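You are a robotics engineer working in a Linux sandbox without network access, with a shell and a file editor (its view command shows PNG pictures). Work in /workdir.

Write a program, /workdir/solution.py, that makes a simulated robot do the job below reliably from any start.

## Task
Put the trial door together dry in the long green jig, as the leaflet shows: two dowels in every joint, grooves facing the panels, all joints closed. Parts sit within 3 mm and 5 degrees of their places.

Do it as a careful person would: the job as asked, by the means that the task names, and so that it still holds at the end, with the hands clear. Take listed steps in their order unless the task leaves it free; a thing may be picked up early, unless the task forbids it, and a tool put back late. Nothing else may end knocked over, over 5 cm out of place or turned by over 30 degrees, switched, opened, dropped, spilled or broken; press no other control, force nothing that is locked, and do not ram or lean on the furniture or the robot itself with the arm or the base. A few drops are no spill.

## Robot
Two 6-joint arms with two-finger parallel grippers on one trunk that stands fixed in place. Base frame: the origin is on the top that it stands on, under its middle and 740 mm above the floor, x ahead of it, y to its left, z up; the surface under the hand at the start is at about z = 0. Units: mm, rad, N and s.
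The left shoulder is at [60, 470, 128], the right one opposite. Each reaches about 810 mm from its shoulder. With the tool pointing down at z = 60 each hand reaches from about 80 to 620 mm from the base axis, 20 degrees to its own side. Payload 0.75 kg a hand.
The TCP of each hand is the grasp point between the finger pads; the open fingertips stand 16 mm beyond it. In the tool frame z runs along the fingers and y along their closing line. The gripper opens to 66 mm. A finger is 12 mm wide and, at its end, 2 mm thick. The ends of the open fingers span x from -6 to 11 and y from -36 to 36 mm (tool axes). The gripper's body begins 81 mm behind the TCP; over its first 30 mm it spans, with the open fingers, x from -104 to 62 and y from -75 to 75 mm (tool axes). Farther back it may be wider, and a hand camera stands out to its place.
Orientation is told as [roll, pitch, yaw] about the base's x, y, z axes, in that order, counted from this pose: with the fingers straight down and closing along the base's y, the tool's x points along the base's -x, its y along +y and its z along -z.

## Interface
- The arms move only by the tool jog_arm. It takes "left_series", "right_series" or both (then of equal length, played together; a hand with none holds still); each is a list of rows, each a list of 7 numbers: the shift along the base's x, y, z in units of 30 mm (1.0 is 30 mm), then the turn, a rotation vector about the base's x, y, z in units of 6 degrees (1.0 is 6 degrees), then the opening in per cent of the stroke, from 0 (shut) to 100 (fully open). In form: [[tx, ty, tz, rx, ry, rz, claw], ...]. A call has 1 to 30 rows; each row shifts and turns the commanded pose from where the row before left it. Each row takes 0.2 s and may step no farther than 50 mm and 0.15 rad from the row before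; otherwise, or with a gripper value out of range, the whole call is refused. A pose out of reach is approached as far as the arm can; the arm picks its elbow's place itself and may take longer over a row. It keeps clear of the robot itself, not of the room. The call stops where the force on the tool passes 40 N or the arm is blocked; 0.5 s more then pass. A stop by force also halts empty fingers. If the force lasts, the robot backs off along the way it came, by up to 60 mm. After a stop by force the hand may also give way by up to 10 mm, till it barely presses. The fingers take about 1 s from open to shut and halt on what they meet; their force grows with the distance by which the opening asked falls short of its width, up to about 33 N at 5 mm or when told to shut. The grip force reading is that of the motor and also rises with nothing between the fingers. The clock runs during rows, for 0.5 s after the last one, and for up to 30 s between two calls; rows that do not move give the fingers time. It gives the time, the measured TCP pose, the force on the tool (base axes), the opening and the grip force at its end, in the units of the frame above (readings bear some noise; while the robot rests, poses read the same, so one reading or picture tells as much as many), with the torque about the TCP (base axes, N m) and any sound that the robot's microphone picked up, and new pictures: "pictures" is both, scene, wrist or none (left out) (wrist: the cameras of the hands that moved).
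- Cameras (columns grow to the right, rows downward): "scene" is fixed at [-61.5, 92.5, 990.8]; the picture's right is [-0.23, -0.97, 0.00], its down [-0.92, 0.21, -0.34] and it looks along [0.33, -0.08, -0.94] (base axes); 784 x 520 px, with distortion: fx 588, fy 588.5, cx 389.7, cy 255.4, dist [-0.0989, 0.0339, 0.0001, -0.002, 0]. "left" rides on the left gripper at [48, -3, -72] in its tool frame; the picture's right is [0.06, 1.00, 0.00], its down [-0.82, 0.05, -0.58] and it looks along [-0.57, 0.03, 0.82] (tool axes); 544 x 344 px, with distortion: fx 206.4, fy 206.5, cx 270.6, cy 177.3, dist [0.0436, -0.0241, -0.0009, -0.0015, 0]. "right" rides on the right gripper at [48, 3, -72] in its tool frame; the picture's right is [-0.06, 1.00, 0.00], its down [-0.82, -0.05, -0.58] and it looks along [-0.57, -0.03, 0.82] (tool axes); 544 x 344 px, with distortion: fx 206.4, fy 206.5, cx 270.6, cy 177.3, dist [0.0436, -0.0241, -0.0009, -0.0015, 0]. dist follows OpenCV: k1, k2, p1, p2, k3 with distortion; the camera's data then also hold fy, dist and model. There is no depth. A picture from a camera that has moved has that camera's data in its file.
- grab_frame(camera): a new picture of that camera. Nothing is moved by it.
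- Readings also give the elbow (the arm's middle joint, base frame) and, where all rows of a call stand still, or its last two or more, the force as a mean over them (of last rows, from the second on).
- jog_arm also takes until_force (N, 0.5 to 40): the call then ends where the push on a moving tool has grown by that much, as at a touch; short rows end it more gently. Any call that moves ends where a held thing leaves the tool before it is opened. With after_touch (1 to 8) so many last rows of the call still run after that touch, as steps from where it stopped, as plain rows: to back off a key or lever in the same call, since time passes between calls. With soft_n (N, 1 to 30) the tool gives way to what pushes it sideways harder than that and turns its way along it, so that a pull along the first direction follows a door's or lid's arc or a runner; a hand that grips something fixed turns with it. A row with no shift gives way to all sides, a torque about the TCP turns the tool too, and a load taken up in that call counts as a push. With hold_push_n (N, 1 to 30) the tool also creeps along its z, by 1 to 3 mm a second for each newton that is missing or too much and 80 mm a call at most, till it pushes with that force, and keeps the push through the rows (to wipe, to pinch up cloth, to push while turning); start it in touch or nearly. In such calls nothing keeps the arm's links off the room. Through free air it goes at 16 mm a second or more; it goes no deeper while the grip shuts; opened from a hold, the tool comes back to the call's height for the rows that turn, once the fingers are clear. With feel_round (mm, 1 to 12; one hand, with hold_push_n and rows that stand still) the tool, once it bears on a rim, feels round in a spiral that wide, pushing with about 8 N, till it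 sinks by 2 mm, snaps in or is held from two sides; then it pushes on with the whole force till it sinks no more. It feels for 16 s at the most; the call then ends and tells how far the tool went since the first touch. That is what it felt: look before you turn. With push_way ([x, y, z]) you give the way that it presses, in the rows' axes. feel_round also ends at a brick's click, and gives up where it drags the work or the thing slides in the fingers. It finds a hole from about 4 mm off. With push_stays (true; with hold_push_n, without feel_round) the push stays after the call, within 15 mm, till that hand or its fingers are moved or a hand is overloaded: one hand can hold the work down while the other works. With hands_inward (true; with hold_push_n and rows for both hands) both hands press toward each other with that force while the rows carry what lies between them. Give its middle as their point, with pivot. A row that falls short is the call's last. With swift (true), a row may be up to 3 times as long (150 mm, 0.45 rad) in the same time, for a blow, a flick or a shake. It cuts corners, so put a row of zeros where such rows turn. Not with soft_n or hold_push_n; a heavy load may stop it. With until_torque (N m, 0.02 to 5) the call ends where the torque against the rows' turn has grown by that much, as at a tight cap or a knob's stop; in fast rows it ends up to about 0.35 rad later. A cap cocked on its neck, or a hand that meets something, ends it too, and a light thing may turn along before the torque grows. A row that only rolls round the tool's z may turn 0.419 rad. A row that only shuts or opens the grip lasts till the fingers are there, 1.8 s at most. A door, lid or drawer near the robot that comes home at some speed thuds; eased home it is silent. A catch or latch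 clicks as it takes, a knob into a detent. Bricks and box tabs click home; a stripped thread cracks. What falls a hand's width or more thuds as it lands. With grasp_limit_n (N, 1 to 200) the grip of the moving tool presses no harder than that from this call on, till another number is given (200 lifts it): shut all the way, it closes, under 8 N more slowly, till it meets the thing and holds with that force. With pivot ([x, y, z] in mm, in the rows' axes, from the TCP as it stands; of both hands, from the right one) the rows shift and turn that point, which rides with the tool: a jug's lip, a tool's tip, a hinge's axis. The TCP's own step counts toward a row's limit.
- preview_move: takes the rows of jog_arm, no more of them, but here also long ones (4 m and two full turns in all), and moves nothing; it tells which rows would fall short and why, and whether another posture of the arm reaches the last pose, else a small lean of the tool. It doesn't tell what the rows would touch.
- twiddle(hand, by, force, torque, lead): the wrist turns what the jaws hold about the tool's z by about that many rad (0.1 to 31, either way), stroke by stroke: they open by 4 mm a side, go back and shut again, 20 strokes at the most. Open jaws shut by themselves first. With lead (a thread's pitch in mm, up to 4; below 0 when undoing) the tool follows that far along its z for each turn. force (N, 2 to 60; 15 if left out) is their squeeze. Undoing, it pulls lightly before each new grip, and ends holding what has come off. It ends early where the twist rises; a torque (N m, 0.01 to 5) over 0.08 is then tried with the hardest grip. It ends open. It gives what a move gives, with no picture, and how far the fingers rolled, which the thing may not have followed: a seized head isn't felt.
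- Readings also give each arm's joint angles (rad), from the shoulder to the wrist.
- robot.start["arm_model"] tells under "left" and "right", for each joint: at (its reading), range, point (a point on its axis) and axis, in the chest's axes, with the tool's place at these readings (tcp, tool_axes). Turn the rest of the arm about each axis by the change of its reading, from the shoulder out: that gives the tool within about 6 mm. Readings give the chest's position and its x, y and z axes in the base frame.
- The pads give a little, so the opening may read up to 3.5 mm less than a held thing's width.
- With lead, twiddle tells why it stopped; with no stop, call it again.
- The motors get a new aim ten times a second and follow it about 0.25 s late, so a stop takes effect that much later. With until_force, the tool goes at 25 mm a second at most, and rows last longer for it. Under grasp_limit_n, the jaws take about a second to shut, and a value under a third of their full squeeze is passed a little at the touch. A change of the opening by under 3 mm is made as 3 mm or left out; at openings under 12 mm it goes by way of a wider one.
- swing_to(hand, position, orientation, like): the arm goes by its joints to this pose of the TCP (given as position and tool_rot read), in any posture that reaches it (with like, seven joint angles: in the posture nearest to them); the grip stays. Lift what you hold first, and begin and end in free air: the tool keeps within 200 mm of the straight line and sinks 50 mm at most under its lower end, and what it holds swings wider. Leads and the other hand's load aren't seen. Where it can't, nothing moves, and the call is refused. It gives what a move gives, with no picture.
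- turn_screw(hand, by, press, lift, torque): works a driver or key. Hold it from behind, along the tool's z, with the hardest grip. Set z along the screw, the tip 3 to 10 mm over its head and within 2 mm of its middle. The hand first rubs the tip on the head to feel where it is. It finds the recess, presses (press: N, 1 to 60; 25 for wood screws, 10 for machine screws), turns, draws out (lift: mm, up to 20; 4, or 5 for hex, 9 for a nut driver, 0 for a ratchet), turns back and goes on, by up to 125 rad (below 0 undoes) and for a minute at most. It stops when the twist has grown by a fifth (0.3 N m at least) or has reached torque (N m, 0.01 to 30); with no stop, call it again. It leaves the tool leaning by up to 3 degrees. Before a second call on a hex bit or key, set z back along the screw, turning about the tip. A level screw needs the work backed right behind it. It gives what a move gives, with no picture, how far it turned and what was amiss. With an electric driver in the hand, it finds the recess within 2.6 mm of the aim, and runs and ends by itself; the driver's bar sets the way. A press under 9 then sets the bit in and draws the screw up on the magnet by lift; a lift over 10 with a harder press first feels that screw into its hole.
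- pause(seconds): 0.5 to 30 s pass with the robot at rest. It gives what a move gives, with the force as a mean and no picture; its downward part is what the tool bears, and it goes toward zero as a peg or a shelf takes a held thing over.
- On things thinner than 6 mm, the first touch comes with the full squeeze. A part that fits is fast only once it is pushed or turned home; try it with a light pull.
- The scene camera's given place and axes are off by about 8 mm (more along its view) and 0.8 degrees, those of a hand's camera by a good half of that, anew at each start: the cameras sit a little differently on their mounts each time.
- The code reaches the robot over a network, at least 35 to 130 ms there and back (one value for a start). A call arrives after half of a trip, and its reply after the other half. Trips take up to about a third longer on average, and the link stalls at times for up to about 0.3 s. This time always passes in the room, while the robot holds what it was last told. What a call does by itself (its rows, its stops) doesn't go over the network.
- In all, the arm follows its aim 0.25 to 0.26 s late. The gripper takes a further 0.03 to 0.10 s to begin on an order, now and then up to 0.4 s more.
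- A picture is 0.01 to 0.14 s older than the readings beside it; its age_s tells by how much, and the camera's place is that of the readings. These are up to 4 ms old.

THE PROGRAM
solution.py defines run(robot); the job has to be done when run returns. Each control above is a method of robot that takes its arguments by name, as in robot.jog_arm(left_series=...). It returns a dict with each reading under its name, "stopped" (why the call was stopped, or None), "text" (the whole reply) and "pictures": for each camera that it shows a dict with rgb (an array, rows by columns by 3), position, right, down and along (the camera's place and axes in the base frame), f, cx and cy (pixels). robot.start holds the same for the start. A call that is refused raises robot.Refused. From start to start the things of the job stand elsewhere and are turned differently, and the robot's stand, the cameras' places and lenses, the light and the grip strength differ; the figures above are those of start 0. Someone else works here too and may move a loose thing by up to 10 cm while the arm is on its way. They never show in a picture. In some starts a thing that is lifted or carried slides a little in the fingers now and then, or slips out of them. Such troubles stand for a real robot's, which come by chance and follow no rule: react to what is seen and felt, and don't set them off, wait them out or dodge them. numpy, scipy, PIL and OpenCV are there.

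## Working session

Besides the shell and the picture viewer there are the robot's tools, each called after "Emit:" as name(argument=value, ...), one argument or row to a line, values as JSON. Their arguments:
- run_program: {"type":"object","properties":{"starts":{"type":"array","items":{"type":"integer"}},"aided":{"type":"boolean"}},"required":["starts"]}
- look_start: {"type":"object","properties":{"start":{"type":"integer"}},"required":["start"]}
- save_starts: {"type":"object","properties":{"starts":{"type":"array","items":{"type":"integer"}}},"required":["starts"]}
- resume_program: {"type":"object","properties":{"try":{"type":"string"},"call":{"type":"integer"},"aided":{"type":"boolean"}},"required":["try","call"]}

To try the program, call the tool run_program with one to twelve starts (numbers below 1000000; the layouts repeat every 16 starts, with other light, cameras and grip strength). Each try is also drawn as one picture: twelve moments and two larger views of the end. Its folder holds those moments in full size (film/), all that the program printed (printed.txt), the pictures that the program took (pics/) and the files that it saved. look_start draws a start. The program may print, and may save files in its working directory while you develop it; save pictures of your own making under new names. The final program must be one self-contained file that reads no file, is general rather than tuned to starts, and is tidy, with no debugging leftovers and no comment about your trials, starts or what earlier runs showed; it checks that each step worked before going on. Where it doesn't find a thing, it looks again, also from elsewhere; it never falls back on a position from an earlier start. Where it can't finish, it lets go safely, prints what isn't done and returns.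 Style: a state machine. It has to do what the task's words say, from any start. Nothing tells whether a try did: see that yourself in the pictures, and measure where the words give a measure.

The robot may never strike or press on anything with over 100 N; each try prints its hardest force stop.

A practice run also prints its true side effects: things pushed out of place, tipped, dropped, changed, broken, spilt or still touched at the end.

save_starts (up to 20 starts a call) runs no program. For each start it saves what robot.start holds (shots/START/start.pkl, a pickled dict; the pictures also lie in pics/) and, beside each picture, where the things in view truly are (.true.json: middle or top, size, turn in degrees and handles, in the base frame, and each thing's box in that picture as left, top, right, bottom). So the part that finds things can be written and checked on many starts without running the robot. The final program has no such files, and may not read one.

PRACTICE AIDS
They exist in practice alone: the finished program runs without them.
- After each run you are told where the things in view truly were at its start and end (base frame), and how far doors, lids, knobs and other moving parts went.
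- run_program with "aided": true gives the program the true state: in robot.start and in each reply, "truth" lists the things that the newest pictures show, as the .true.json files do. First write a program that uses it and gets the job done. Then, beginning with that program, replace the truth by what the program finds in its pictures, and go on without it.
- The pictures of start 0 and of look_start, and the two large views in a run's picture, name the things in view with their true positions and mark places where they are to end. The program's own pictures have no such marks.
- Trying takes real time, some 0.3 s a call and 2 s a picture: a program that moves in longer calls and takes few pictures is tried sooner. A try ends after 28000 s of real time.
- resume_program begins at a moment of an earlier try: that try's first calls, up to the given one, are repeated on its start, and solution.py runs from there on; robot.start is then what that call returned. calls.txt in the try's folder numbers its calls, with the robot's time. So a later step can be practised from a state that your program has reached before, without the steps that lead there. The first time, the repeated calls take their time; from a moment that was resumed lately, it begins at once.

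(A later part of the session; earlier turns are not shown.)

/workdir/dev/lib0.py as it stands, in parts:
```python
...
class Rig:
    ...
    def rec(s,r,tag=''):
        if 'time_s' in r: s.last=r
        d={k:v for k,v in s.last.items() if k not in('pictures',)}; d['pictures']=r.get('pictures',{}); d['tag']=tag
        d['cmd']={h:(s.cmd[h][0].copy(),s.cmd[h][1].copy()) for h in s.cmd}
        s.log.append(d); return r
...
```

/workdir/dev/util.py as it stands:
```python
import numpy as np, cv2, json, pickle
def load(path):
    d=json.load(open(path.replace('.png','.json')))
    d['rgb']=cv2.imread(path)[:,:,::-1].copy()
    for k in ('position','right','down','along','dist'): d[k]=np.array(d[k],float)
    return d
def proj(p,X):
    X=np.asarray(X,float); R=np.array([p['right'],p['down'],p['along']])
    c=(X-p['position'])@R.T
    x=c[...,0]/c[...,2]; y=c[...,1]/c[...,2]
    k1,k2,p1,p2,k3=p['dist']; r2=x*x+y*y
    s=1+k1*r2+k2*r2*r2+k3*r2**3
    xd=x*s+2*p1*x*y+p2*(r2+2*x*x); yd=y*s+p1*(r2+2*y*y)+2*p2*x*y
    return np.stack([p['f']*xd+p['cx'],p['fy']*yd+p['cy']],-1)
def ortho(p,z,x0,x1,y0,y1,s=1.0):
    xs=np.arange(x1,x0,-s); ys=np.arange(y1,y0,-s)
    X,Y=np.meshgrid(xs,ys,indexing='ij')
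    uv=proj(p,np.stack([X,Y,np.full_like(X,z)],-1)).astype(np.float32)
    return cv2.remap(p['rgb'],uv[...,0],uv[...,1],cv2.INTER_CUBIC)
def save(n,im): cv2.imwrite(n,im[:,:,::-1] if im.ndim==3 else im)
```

View /workdir/pics/a.png

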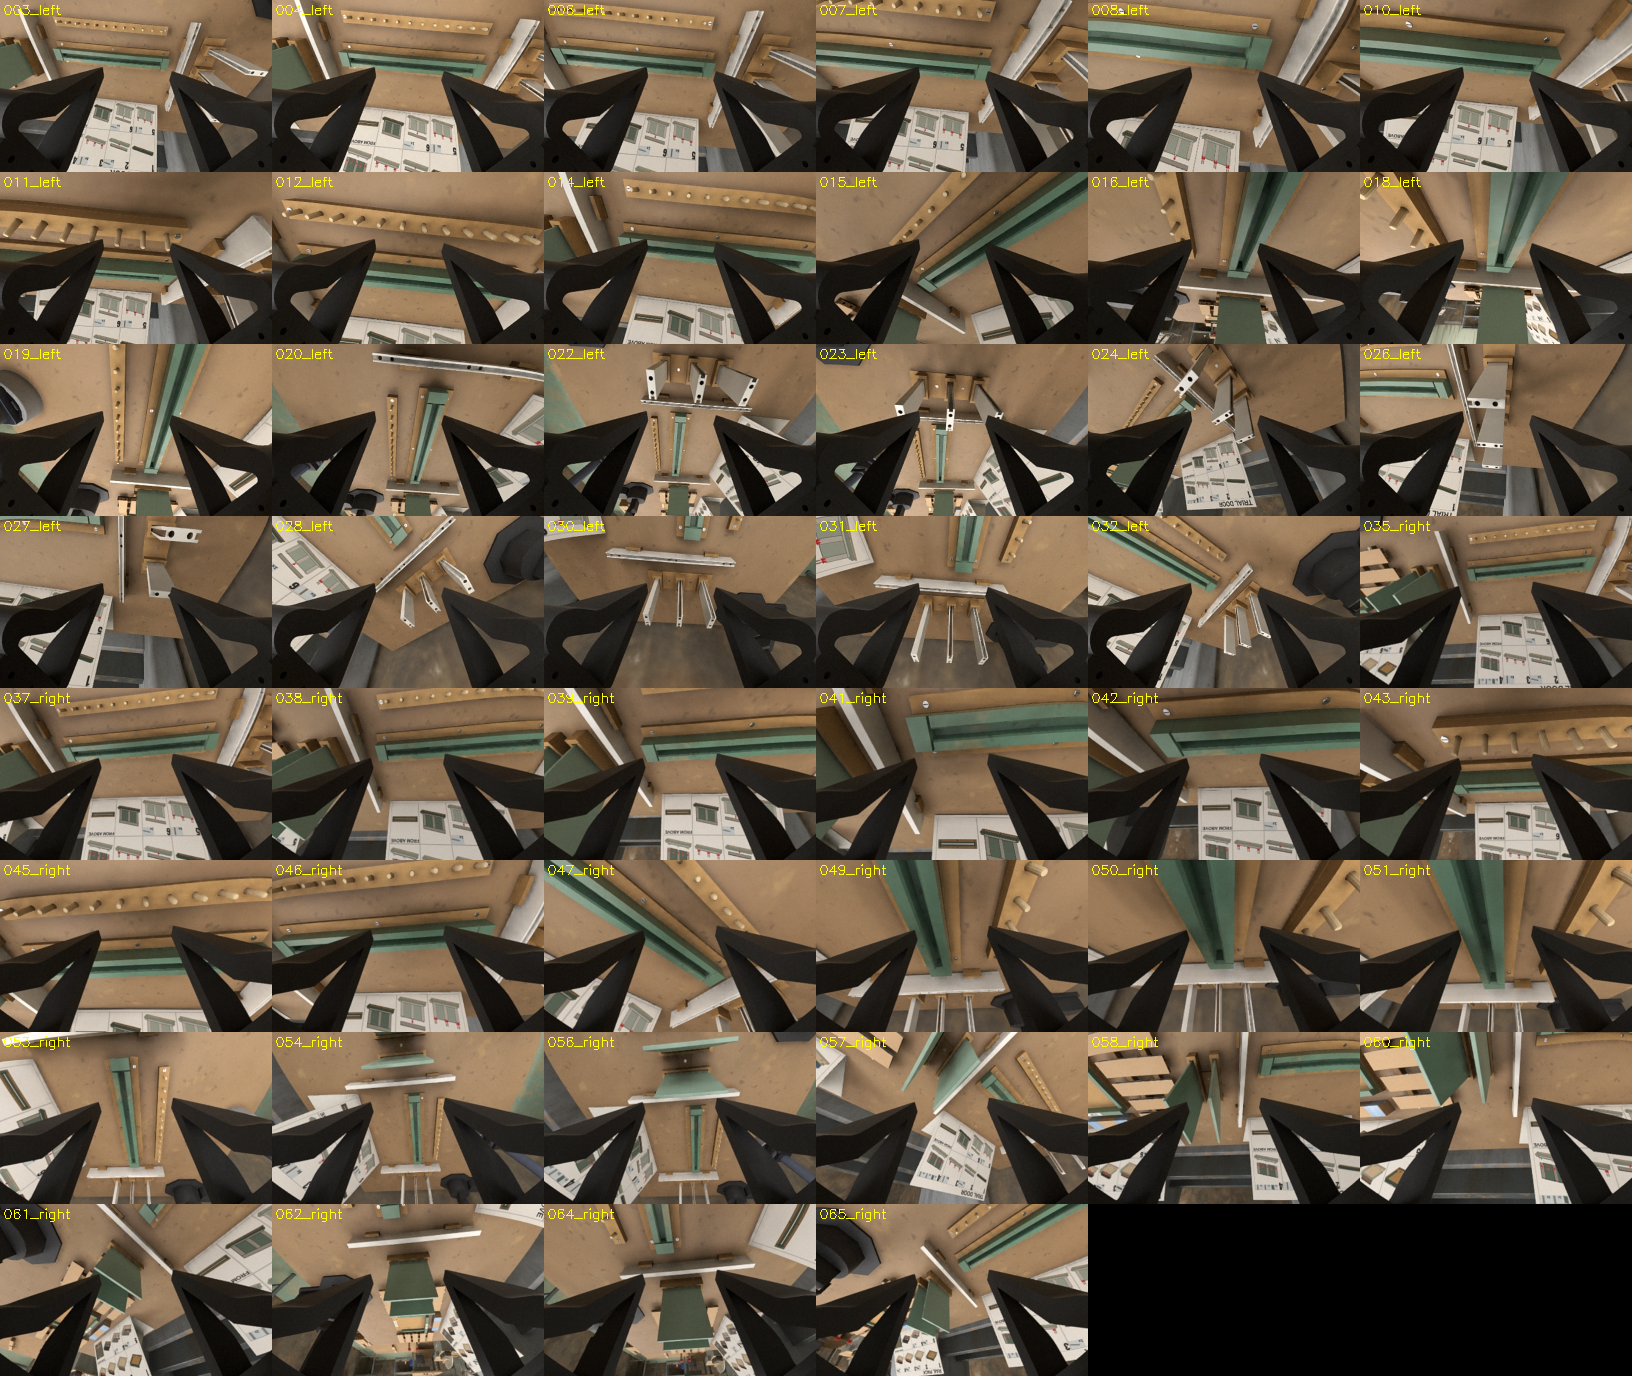

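```bash
cd /workdir; python3 - <<'E'
import pickle,cv2,numpy as np
for s,i in (('005_start0',19),('005_start9',19),('004_start0',18)):
  L=pickle.load(open(f'runs/{s}/log.pkl','rb'))
  print(L[i]['left_elbow'],L[i]['left_joint angles'])
def c(f,x,y,w=136,h=100,run='005_start9'):
    return cv2.resize(cv2.imread(f'runs/{run}/pics/{f}.png')[y:y+h,x:x+w],(544,400),interpolation=cv2.INTER_CUBIC)
a=[c('027_left',285,0),c('023_left',200,100),c('020_left',330,0),c('017_left',400,45,run='004_start0'),c('017_left',200,60,run='004_start0'),c('050_right',400,60),c('020_left',200,0,run='004_start0'),c('008_left',230,50),c('022_left',330,0,run='004_start0')]
cv2.imwrite('pics/a.png',np.vstack([np.hstack(a[i:i+3]) for i in (0,3,6)]))
E
```

```text
[-17.7, 523.9, 419.1] [0.6, -0.511, 0.0, 2.087, -0.066, 1.438, 0.632]
[-18.9, 513.8, 419.9] [0.513, -0.496, 0.0, 2.077, -0.023, 1.405, 0.424]
[6.0, 521.0, 424.9] [0.752, -0.442, 0.0, 1.932, 0.052, 1.634, 0.771]
```

View /workdir/pics/a.png

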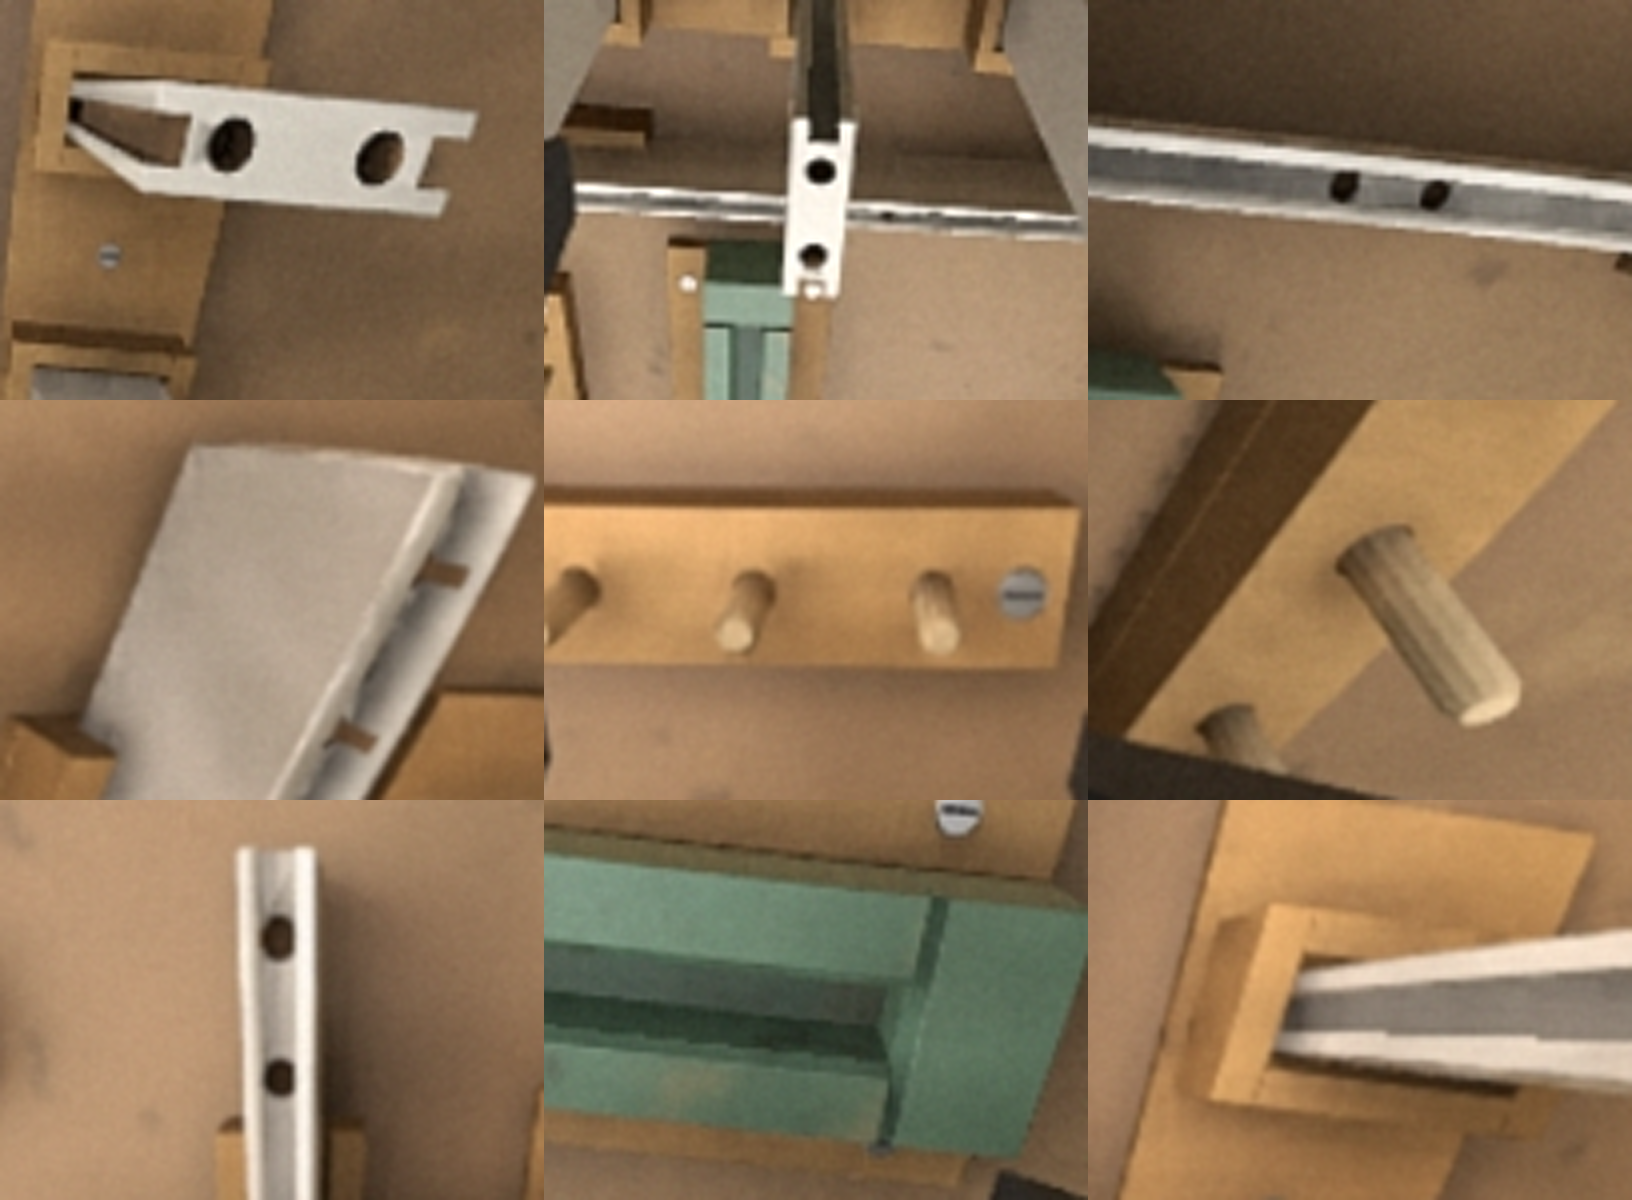

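```bash
cd /workdir; cat >> dev/util.py <<'E'
def grid(im,x0,x1,y0,y1,s,step=20):
    im=im.copy()
    for x in range(int(np.ceil(x0/step))*step,int(x1),step):
        for y in range(int(np.ceil(y0/step))*step,int(y1),step): cv2.circle(im,(round((y1-y)/s),round((x1-x)/s)),1 if (x%100 or y%100) else 3,(255,0,0),-1)
        cv2.putText(im,str(x),(0,round((x1-x)/s)+4),0,.4,(255,255,0),1)
    for y in range(int(np.ceil(y0/step))*step,int(y1),step): cv2.putText(im,str(y),(round((y1-y)/s)-12,10),0,.35,(255,255,0),1)
    return im
E
python3 - <<'E'
import sys; sys.path.insert(0,'dev')
from util import *
p=load('runs/005_start9/pics/002_scene.png'); print(p['position'])
a=(180,580,-400,400,.5)
save('pics/a.png',grid(ortho(p,8,*a),*a))
E
```

```text
[ -82.7  -45.3 1029.8]
```

View /workdir/pics/a.png

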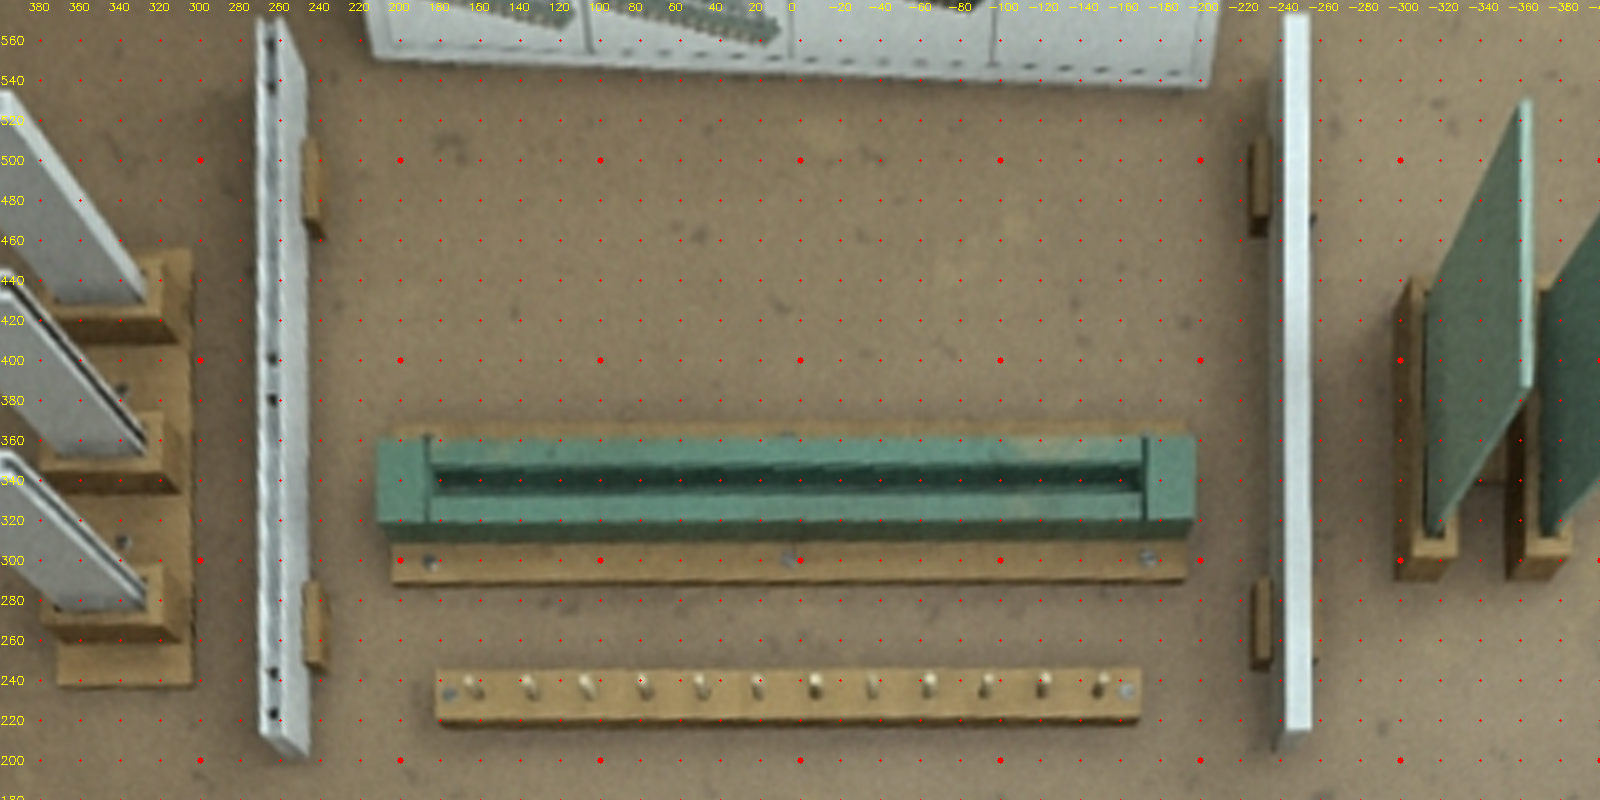

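```bash
cd /workdir; cat > dev/vis0.py <<'E'
import numpy as np, cv2
from scipy.spatial.transform import Rotation as Rot
BENCH,WOOD,GREEN,WHITE,PANEL,DARK,BEECH=range(7)
ALBEDO=np.array([[165,125,95],[195,142,80],[110,150,115],[240,232,222],[140,165,125],[40,30,20],[215,180,130]],float)
MIX=np.array([[.2,.2,.2],[1.5,-1.5,0],[0,1.5,-1.5]]).T
def tone(rgb): return (np.log(np.asarray(rgb,np.float32)+12)@MIX).astype(np.float32)
def pose(p=(0,0,0),R=None):
    T=np.eye(4); T[:3,3]=p
    if R is not None: T[:3,:3]=R
    return T
def twist(v): return pose(v[:3],Rot.from_rotvec(v[3:]).as_matrix())
def untwist(T): return np.r_[T[:3,3],Rot.from_matrix(T[:3,:3]).as_rotvec()]
def apply(T,X): return X@T[:3,:3].T+T[:3,3]
inv=np.linalg.inv
class Pic:
    def __init__(s,p):
        s.rgb=p['rgb']; s.f=np.array([p['f'],p['fy']]); s.c=np.array([p['cx'],p['cy']]); s.dist=np.array(p['dist'],float)
        U,_,V=np.linalg.svd(np.array([p['right'],p['down'],p['along']]).T)
        s.given=pose(p['position'],U@V); s.T=s.given.copy()
        s.h,s.w=s.rgb.shape[:2]
        s.img=cv2.GaussianBlur(s.rgb.astype(np.float32),(0,0),.6)
        s.tone=tone(cv2.GaussianBlur(s.rgb.astype(np.float32),(0,0),1.5))
        b=cv2.GaussianBlur(s.rgb,(0,0),1).astype(int)
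        if s.w<600: dark=((b.max(2)<95)&(np.ptp(b,axis=2)<8+.2*b.max(2))).astype(np.uint8); dark[:105]=0
        else: dark=((b.max(2)<100)&(np.ptp(b,axis=2)<4+.15*b.max(2))).astype(np.uint8)
        dark=cv2.morphologyEx(dark,cv2.MORPH_OPEN,np.ones((3,3)))
        s.free=cv2.dilate(dark,np.ones((9,9)))==0
        s.free[:3]=s.free[-3:]=False; s.free[:,:3]=s.free[:,-3:]=False
    def pix(s,c):
        z=np.maximum(c[...,2],1e-3); x=c[...,0]/z; y=c[...,1]/z
        k1,k2,p1,p2,k3=s.dist; r2=np.minimum(x*x+y*y,2.9)
        k=1+k1*r2+k2*r2*r2
        return np.stack([x*k+2*p1*x*y+p2*(r2+2*x*x),y*k+p1*(r2+2*y*y)+2*p2*x*y],-1)*s.f+s.c
    def project(s,X,T=None): return s.pix(apply(inv(s.T if T is None else T),X))
    def rays(s,uv):
        K=np.array([[s.f[0],0,s.c[0]],[0,s.f[1],s.c[1]],[0,0,1]])
        xy=cv2.undistortPointsIter(np.asarray(uv,float).reshape(-1,1,2),K,s.dist,None,None,(3,25,1e-3))[:,0]
        return np.c_[xy,np.ones(len(xy))]@s.T[:3,:3].T
    def clear(s,uv):
        u=np.clip(np.round(uv[...,0]),0,s.w-1).astype(int); v=np.clip(np.round(uv[...,1]),0,s.h-1).astype(int)
        return s.free[v,u]
def sample(img,uv):
    sh=uv.shape[:-1]; m=uv.reshape(-1,sh[-1],2).astype(np.float32)
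    return cv2.remap(img,m,None,cv2.INTER_LINEAR,borderMode=cv2.BORDER_REPLICATE).reshape(sh+img.shape[2:])
def cast(boxes,mats,o,D):
    """boxes (n,2,3) axis aligned"""
    I=1/np.where(np.abs(D)<1e-9,1e-9,D)
    best=np.where(D[:,2]<-1e-3,-o[2]*I[:,2],1e6); mat=np.zeros(len(D),int); ax=np.full(len(D),2); lev=np.zeros(len(D))
    for b,m in zip(boxes,mats):
        t0=(b[0]-o)*I; t1=(b[1]-o)*I
        lo=np.minimum(t0,t1); a=lo.argmax(1); near=lo.max(1); far=np.maximum(t0,t1).min(1)
        h=(near<far)&(near>0)&(near<best)
        best[h]=near[h]; mat[h]=m; ax[h]=a[h]
    X=o+D*best[:,None]
    face=mat*100000+ax*10000+np.round(X[np.arange(len(D)),ax]*2).astype(int)
    return best,mat,ax,face
def colour(mat,ax): return ALBEDO[mat]*np.where(ax==2,1,.6)[:,None]
def coarse(pic,boxes,mats,span=8):
    u,v=np.meshgrid(np.arange(20,pic.w-20,4.),np.arange(-20,pic.h*.8,4.)); uv=np.c_[u.ravel(),v.ravel()]
    D=pic.rays(uv); t,m,a,_=cast(boxes,mats,pic.T[:3,3],D)
    near=cv2.dilate((m>0).reshape(u.shape).astype(np.uint8),np.ones((7,7))).ravel()>0
    near&=t<1500
    idx=np.flatnonzero(near); idx=np.random.RandomState(0).permutation(idx)[:1500]
    C=(D[idx]*t[idx,None])@pic.T[:3,:3]; E=tone(colour(m[idx],a[idx]))
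    def score(V):
        R=Rot.from_rotvec(V[:,3:]).as_matrix()
        q=pic.pix((C[None]-V[:,None,:3])@R); w=pic.clear(q)[...,None].astype(np.float32); O=sample(pic.tone,q)
        n=w.sum(1,keepdims=True)+1e-6
        O=(O-(O*w).sum(1,keepdims=True)/n)*w; F=(E-(E*w).sum(1,keepdims=True)/n)*w
        return (O*F).sum((1,2))/np.sqrt((O*O).sum((1,2))*(F*F).sum((1,2))+1e-6)
    rs=np.random.RandomState(1); mu=np.zeros(6); sd=np.r_[5,5,5,np.radians([span/2]*3)]; sd0=sd.copy()
    for it in range(14):
        V=mu+rs.randn(250,6)*sd; s=score(V)-.002*((V/sd0)**2).sum(1); e=V[np.argsort(-s)[:20]]
        mu=e.mean(0); sd=.7*e.std(0)+.3*sd
    pic.T=pic.T@twist(mu); return score(mu[None])[0]
def edge_samples(boxes,mats,step=3.):
    B=[];W=[];A=[]
    for i,b in enumerate(boxes):
        for a in range(3):
            n=max(1,int((b[1,a]-b[0,a])/step)); t=(np.arange(n)+.5)/n
            for p in(0,1):
                for q in(0,1):
                    w=np.zeros((n,3)); w[:,a]=t; w[:,(a+1)%3]=p; w[:,(a+2)%3]=q
                    B+= [i]*n; W.append(w); A+=[a]*n
    return np.array(B),np.vstack(W),np.array(A)
def points(boxes,B,W): return boxes[B,0]*(1-W)+boxes[B,1]*W
def match(pic,boxes,mats,P,A,reach,gap=2.2):
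    o=pic.T[:3,3]; c=apply(inv(pic.T),P); uv=pic.pix(c)
    idx=np.flatnonzero((c[:,2]>20)&(np.hypot(c[:,0],c[:,1])<1.6*c[:,2])&pic.clear(uv))
    idx=idx[cast(boxes,mats,o,P[idx]-o)[0]>.998]
    _,k=np.unique(np.c_[np.round(uv[idx]/3),A[idx]],axis=0,return_index=True); idx=idx[k]
    uv=uv[idx]; t=pic.project(P[idx]+np.eye(3)[A[idx]]*.5)-uv; t/=np.linalg.norm(t,axis=1)[:,None]+1e-9; n=t[:,::-1]*[1,-1]
    side=[cast(boxes,mats,o,pic.rays(uv+n*k)) for k in(-gap,-.3,.3,gap)]
    ok=(side[0][3]==side[1][3])&(side[2][3]==side[3][3])&(side[1][3]!=side[2][3])
    ca,cb=colour(*side[1][1:3]),colour(*side[2][1:3]); e=tone(cb)-tone(ca); en=np.linalg.norm(e,axis=1); ok&=en>.1
    idx,uv,t,n,e=idx[ok],uv[ok],t[ok],n[ok],e[ok]/en[ok,None]
    if not len(idx): return idx,uv,n
    k=np.arange(-reach-1.5,reach+1.51,.5); q=uv[:,None]+n[:,None]*k[:,None]
    prof=sum(sample(pic.img,q+t[:,None]*j) for j in(-1,0,1))/3
    tn=tone(prof); g=((tn[:,4:]-tn[:,:-4])*e[:,None]).sum(2); kk=k[2:-2]
    mag=np.linalg.norm(prof[:,3:-1]-prof[:,1:-3],axis=2)
    peak=(mag[:,1:-1]>=mag[:,:-2])&(mag[:,1:-1]>mag[:,2:])&(mag[:,1:-1]>6)&pic.clear(q[:,3:-3])
    sc=np.where(peak,np.minimum(g[:,1:-1],.25),0); sc=np.where(sc>.04,sc,0)*np.exp(-.5*(kk[1:-1]/reach)**2)
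    j=sc.argmax(1)+1; r=np.arange(len(j)); ok=sc.max(1)>0
    a,b,c=mag[r,j-1],mag[r,j],mag[r,j+1]; d=kk[j]+.25*(a-c)/np.minimum(a-2*b+c,-1e-6)
    return idx[ok],(uv+n*d[:,None])[ok],n[ok]
def refine(pic,boxes,mats,P,A,reaches=(6,4,2.5,2),sd=(8,8,8,.05,.05,.05)):
    T0=pic.T.copy()
    for reach in reaches:
        idx,q,n=match(pic,boxes,mats,P,A,reach)
        if len(idx)<20: return None
        for it in range(4):
            f=lambda v:((pic.project(P[idx],pic.T@twist(v))-q)*n).sum(1)
            r=f(np.zeros(6)); J=np.array([(f(e*1e-4)-r)/1e-4 for e in np.eye(6)]).T
            w=1/(1+(r/(reach*.25))**2)/4
            L=np.diag(1/np.array(sd)**2)
            pic.T=pic.T@twist(-np.linalg.solve(J.T@(J*w[:,None])+L,J.T@(w*r)+L@untwist(inv(T0)@pic.T)))
    return idx,q,n,r
def overlay(pic,boxes,mats,sc=2,step=1.5):
    B,W,A=edge_samples(boxes,mats,step); P=points(boxes,B,W); o=pic.T[:3,3]
    c=apply(inv(pic.T),P); k=(c[:,2]>10)&(np.hypot(c[:,0],c[:,1])<1.6*c[:,2]); P=P[k]
    P=P[cast(boxes,mats,o,P-o)[0]>.998]; uv=pic.project(P); uv=uv[pic.clear(uv)]
    im=cv2.resize(pic.rgb,None,fx=sc,fy=sc,interpolation=cv2.INTER_CUBIC)
    q=np.round((uv+.5)*sc-.5).astype(int); im[q[:,1],q[:,0]]=(255,0,255)
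    return im
E
cat > dev/model0.py <<'E'
from vis0 import *
G=dict(jx=331,jy=6,pw=40,pl=198,ph=7,ww=21,sw=6.5,wh=32,sl=172,el=198,eh=35,
 rx=-100,ry=0,rw=12,rl=175,rh=12,
 ax=45,ay=242,al=170,at=6,ah=50,ag=3,ad=5, bx=45,by=-240,bh=50,bl=170,bt=6,
 c1=-65,c2=150,cl=20,cw=16,ch=18,ci=7,cy=242,dy=-240,
 ux=20,uy=330,up=75,ut=6,uw=20,uh=165,ud=5,kx=14,ky=28,kh=30,qx=110,qy=33,qh=4,
 px=30,py1=-312,py2=-368,pt=2.5,pl2=59,ptop=170,nx=68,ny=11,nh=30)
def build(g):
    g=type('g',(),g); B=[];M=[]
    def box(m,x0,x1,y0,y1,z0,z1): B.append([[min(x0,x1),min(y0,y1),z0],[max(x0,x1),max(y0,y1),z1]]); M.append(m)
    def cb(m,x,y,a,b,z0,z1): box(m,x-a,x+a,y-b,y+b,z0,z1)
    cb(WOOD,0,0,g.pw,g.pl,0,g.ph)
    for s in(1,-1):
        box(GREEN,s*g.sw,s*g.ww,-g.sl,g.sl,g.ph,g.wh); box(GREEN,-g.ww,g.ww,s*g.sl,s*g.el,g.ph,g.eh)
    cb(GREEN,0,0,g.sw,g.sl,g.ph,g.ph+.1)
    cb(WOOD,g.rx,g.ry,g.rw,g.rl,0,g.rh)
    cb(WHITE,g.ax,g.ay,g.al,g.at,0,g.ah-g.ad); cb(WHITE,g.bx,g.by,g.bl,g.bt,0,g.bh)
    for s in(1,-1):
        box(WHITE,g.ax-g.al,g.ax+g.al,g.ay+s*g.ag,g.ay+s*g.at,g.ah-g.ad,g.ah)
        for y in(g.cy,g.dy):
            for x in(g.c1,g.c2): box(WOOD,x-g.cl,x+g.cl,y+s*g.ci,y+s*g.cw,0,g.ch)
    cb(WOOD,g.ux,g.uy,g.qx,g.qy,0,g.qh)
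    for k in(-1,0,1):
        x=g.ux+k*g.up; cb(WOOD,x,g.uy,g.kx,g.ky,g.qh,g.kh)
        box(WHITE,x-g.ag,x+g.ag,g.uy-g.uw+g.ud*(k<1),g.uy+g.uw-g.ud*(k>-1),g.kh,g.uh)
        for s in(1,-1): box(WHITE,x+s*g.ag,x+s*g.ut,g.uy-g.uw,g.uy+g.uw,g.kh,g.uh)
    for y in(g.py1,g.py2):
        cb(WOOD,g.px,y,g.nx,g.ny,0,g.nh); cb(PANEL,g.px,y,g.pl2,g.pt,g.nh,g.ptop)
    return np.array(B,float)+[g.jx,g.jy,0],np.array(M)
E
cat > dev/f1.py <<'E'
import sys,pickle,time; sys.path.insert(0,'dev')
from model0 import *
np.set_printoptions(precision=1,suppress=True,linewidth=200)
L=pickle.load(open('runs/005_start9/log.pkl','rb'))
boxes,mats=build(G); B,W,A=edge_samples(boxes,mats); P=points(boxes,B,W)
out=[];ims=[]
for i,d in enumerate(L[:50]):
    for h,p in d['pictures'].items():
        pic=Pic(p); s=coarse(pic,boxes,mats,8 if h!='scene' else 2); s=coarse(pic,boxes,mats,2); r=refine(pic,boxes,mats,P,A,(6,4,4))
        e=pic.T@inv(pic.given)
        if i%3==0: print(i,h,'%.2f'%s,len(r[0]),'%.2f'%np.median(np.abs(r[3])),pic.T[:3,3]-pic.given[:3,3],np.degrees(untwist(e)[3:]))
        out.append((i,h,pic.T))
        if i in(2,6,15,16,22,41,42,47): ims.append(overlay(pic,boxes,mats,1.5)[:370])
pickle.dump(out,open('/tmp/poses9.pkl','wb'))
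cv2.imwrite('pics/a.png',np.vstack([np.hstack(ims[i:i+2]) for i in range(0,8,2)])[:,:,::-1])
E
time python3 dev/f1.py
```

```text
3 left 0.80 950 0.77 [ 1.2 -1.2 -1.1] [-3.1  0.2  0.4]
6 left 0.84 934 0.66 [ 1.  -1.8  5.4] [-4.  -1.   1.7]
9 left 0.66 571 0.40 [-8.9  1.  -7. ] [-3.5 -4.   1.5]
12 left 0.79 461 0.60 [ 2.3 10.6  2.2] [-4.1  0.7  1.9]
15 left 0.65 646 0.42 [ 0.4 -0.7  1.3] [-3.5 -0.4  1.7]
18 left 0.54 375 0.49 [-0.8  1.3 -3.5] [-3.5 -2.9  1.2]
21 left 0.76 474 0.51 [ 7.3 -2.2  4.1] [-3.7 -0.7  0.8]
24 left 0.86 800 0.51 [-4.5 -4.5  1.5] [-3.6  0.2  0.2]
27 right 0.76 882 0.74 [  4.2   3.9 -14.5] [ 0.5 -2.6 -2.2]
30 right 0.82 606 0.47 [ 8.3 14.3 -3.6] [ 0.  -1.7 -0.8]
33 right 0.66 422 0.75 [10.6 -2.  -2. ] [ 0.7  0.  -1.1]
36 right 0.85 400 0.60 [ 4.8 10.8 -4.8] [-1.5 -2.2 -1.9]
39 right 0.74 532 0.70 [12.3 19.  -9.1] [-0.7 -1.2 -1.8]
42 right 0.62 509 0.70 [ 1.1 20.2 11.2] [-2.  -2.6 -2.4]
45 right 0.74 308 0.26 [ 6.7 15.4  6.5] [-0.1 -2.1 -1.9]
48 right 0.84 688 0.43 [ -0.1   6.5 -10.4] [ 2.  -3.6 -0.9]
real	0m56.068s
user	0m52.825s
sys	0m5.451s
```

View /workdir/pics/a.png

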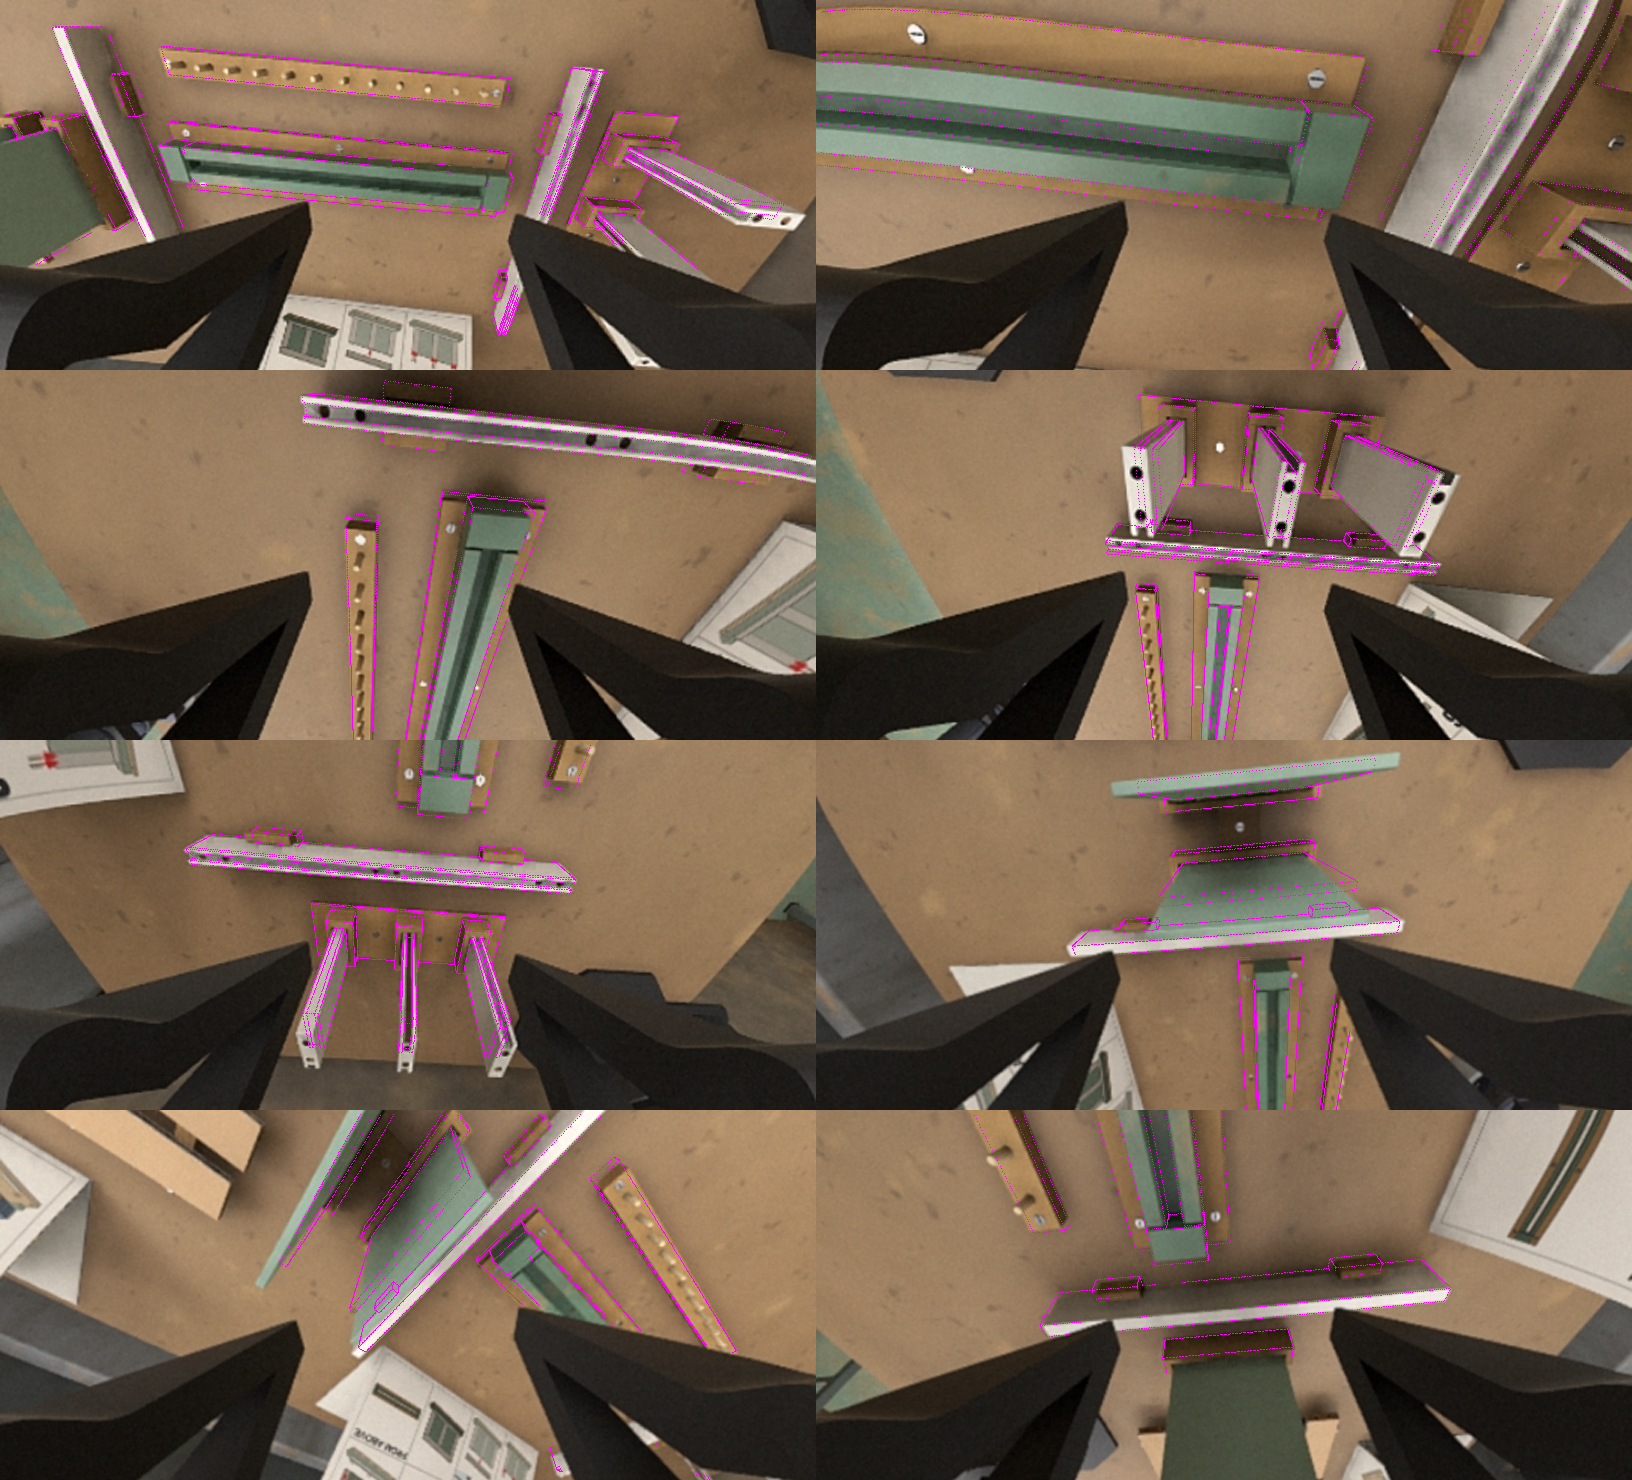

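```bash
cd /workdir; cat > dev/kin0.py <<'E'
from vis0 import *
R0=np.diag([-1.,1.,-1.])
def rx(a): return Rot.from_rotvec([a,0,0]).as_matrix()
def ry(a): return Rot.from_rotvec([0,a,0]).as_matrix()
def rz(a): return Rot.from_rotvec([0,0,a]).as_matrix()
def chain(h,q,L3=199.7):
    s=-1 if h=='left' else 1
    q=np.array(q)[[0,1,3,4,5,6]]
    p=np.array([60,-s*470,128.]); R=rz(s*q[0]); pts=[p,p]; ax=[np.array([0,0,s]),R[:,1]]
    R=R@ry(q[1]); p=p+R@[60,0,300]; pts.append(p); ax.append(R[:,1])
    R=R@ry(q[2]); p=p+R@[0,0,300]; pts.append(p); ax.append(s*R[:,2])
    R=R@rz(s*q[3]); pts.append(p); ax.append(R[:,1])
    R=R@ry(q[4]); pts.append(p); ax.append(s*R[:,2])
    R=R@rz(s*q[5])
    return np.array(pts),np.array(ax),pose(p+R[:,2]*L3,R)
def tool(d,h): return pose(d[h+'_position'],Rot.from_euler('xyz',d[h+'_tool_rot']).as_matrix()@R0)
E
python3 - <<'E'
import sys,pickle; sys.path.insert(0,'/workdir/dev')
from kin0 import *
np.set_printoptions(precision=2,suppress=True,linewidth=200)
for s in(9,0):
 L=pickle.load(open(f'runs/005_start{s}/log.pkl','rb'))
 for i in (2,7,12,18,27,33,39,45):
    d=L[i]; h=list(d['pictures'])[0]; T=chain(h,d[h+'_joint angles'])[2]; M=tool(d,h)
    X=inv(M)@Pic(d['pictures'][h]).given
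    print(i,h,M[:3,3]-T[:3,3],np.degrees(untwist(M@inv(T))[3:]),X[:3,3],np.degrees(untwist(X)[3:]))
E
```

```text
2 left [-0.13  0.64  0.02] [ 0.01 -0.1   0.05] [ 46.64  -2.6  -71.23] [-28.11 -26.42  83.55]
7 left [-0.32 -0.04  0.58] [-0.11 -0.06  0.05] [ 46.78  -2.36 -71.06] [-28.13 -26.44  83.59]
12 left [-0.7   0.14 -0.17] [-0.01  0.05  0.02] [ 46.88  -2.33 -71.14] [-28.07 -26.37  83.64]
18 left [-0.17 -0.09  0.1 ] [-0.06 -0.05 -0.06] [ 46.78  -2.45 -71.04] [-28.21 -26.41  83.52]
27 right [-0.18  0.07  0.03] [-0.05  0.02 -0.04] [ 47.36   3.25 -72.24] [-26.99 -28.52  90.11]
33 right [-0.24 -0.51  0.22] [-0.06 -0.09 -0.08] [ 47.4    3.24 -72.33] [-26.91 -28.48  90.16]
39 right [-0.26 -0.76 -0.2 ] [-0.03  0.08 -0.05] [ 47.2    3.4  -72.12] [-26.84 -28.58  90.1 ]
45 right [-0.05 -0.49 -0.04] [ 0.   -0.14 -0.02] [ 47.27   3.81 -72.4 ] [-26.86 -28.6   90.18]
2 left [-0.03  0.59  0.06] [-0.03 -0.12  0.05] [ 46.61  -2.15 -71.59] [-27.98 -26.37  83.74]
7 left [0.08 0.5  0.19] [ 0.03 -0.07  0.09] [ 46.68  -2.07 -71.01] [-28.02 -26.51  83.71]
12 left [ 0.6  -0.05  0.78] [-0.11 -0.02  0.07] [ 46.98  -2.51 -71.16] [-28.08 -26.51  83.66]
18 left [-0.01  0.54 -0.28] [-0.01 -0.    0.03] [ 46.67  -2.66 -70.95] [-27.98 -26.46  83.65]
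27 right [ 0.24 -0.56  0.05] [-0.05 -0.1  -0.06] [ 47.03   3.46 -72.52] [-26.81 -28.5   90.31]
33 right [-0.07 -0.26 -0.05] [ 0.03 -0.07 -0.01] [ 47.27   3.46 -72.54] [-26.77 -28.54  90.33]
39 right [-0.51 -0.31  0.01] [ 0.08 -0.04  0.05] [ 47.49   3.34 -72.54] [-26.86 -28.49  90.35]
45 right [-0.13 -0.39 -0.05] [-0.05 -0.05 -0.1 ] [ 47.47   3.2  -72.57] [-26.82 -28.51  90.32]
```

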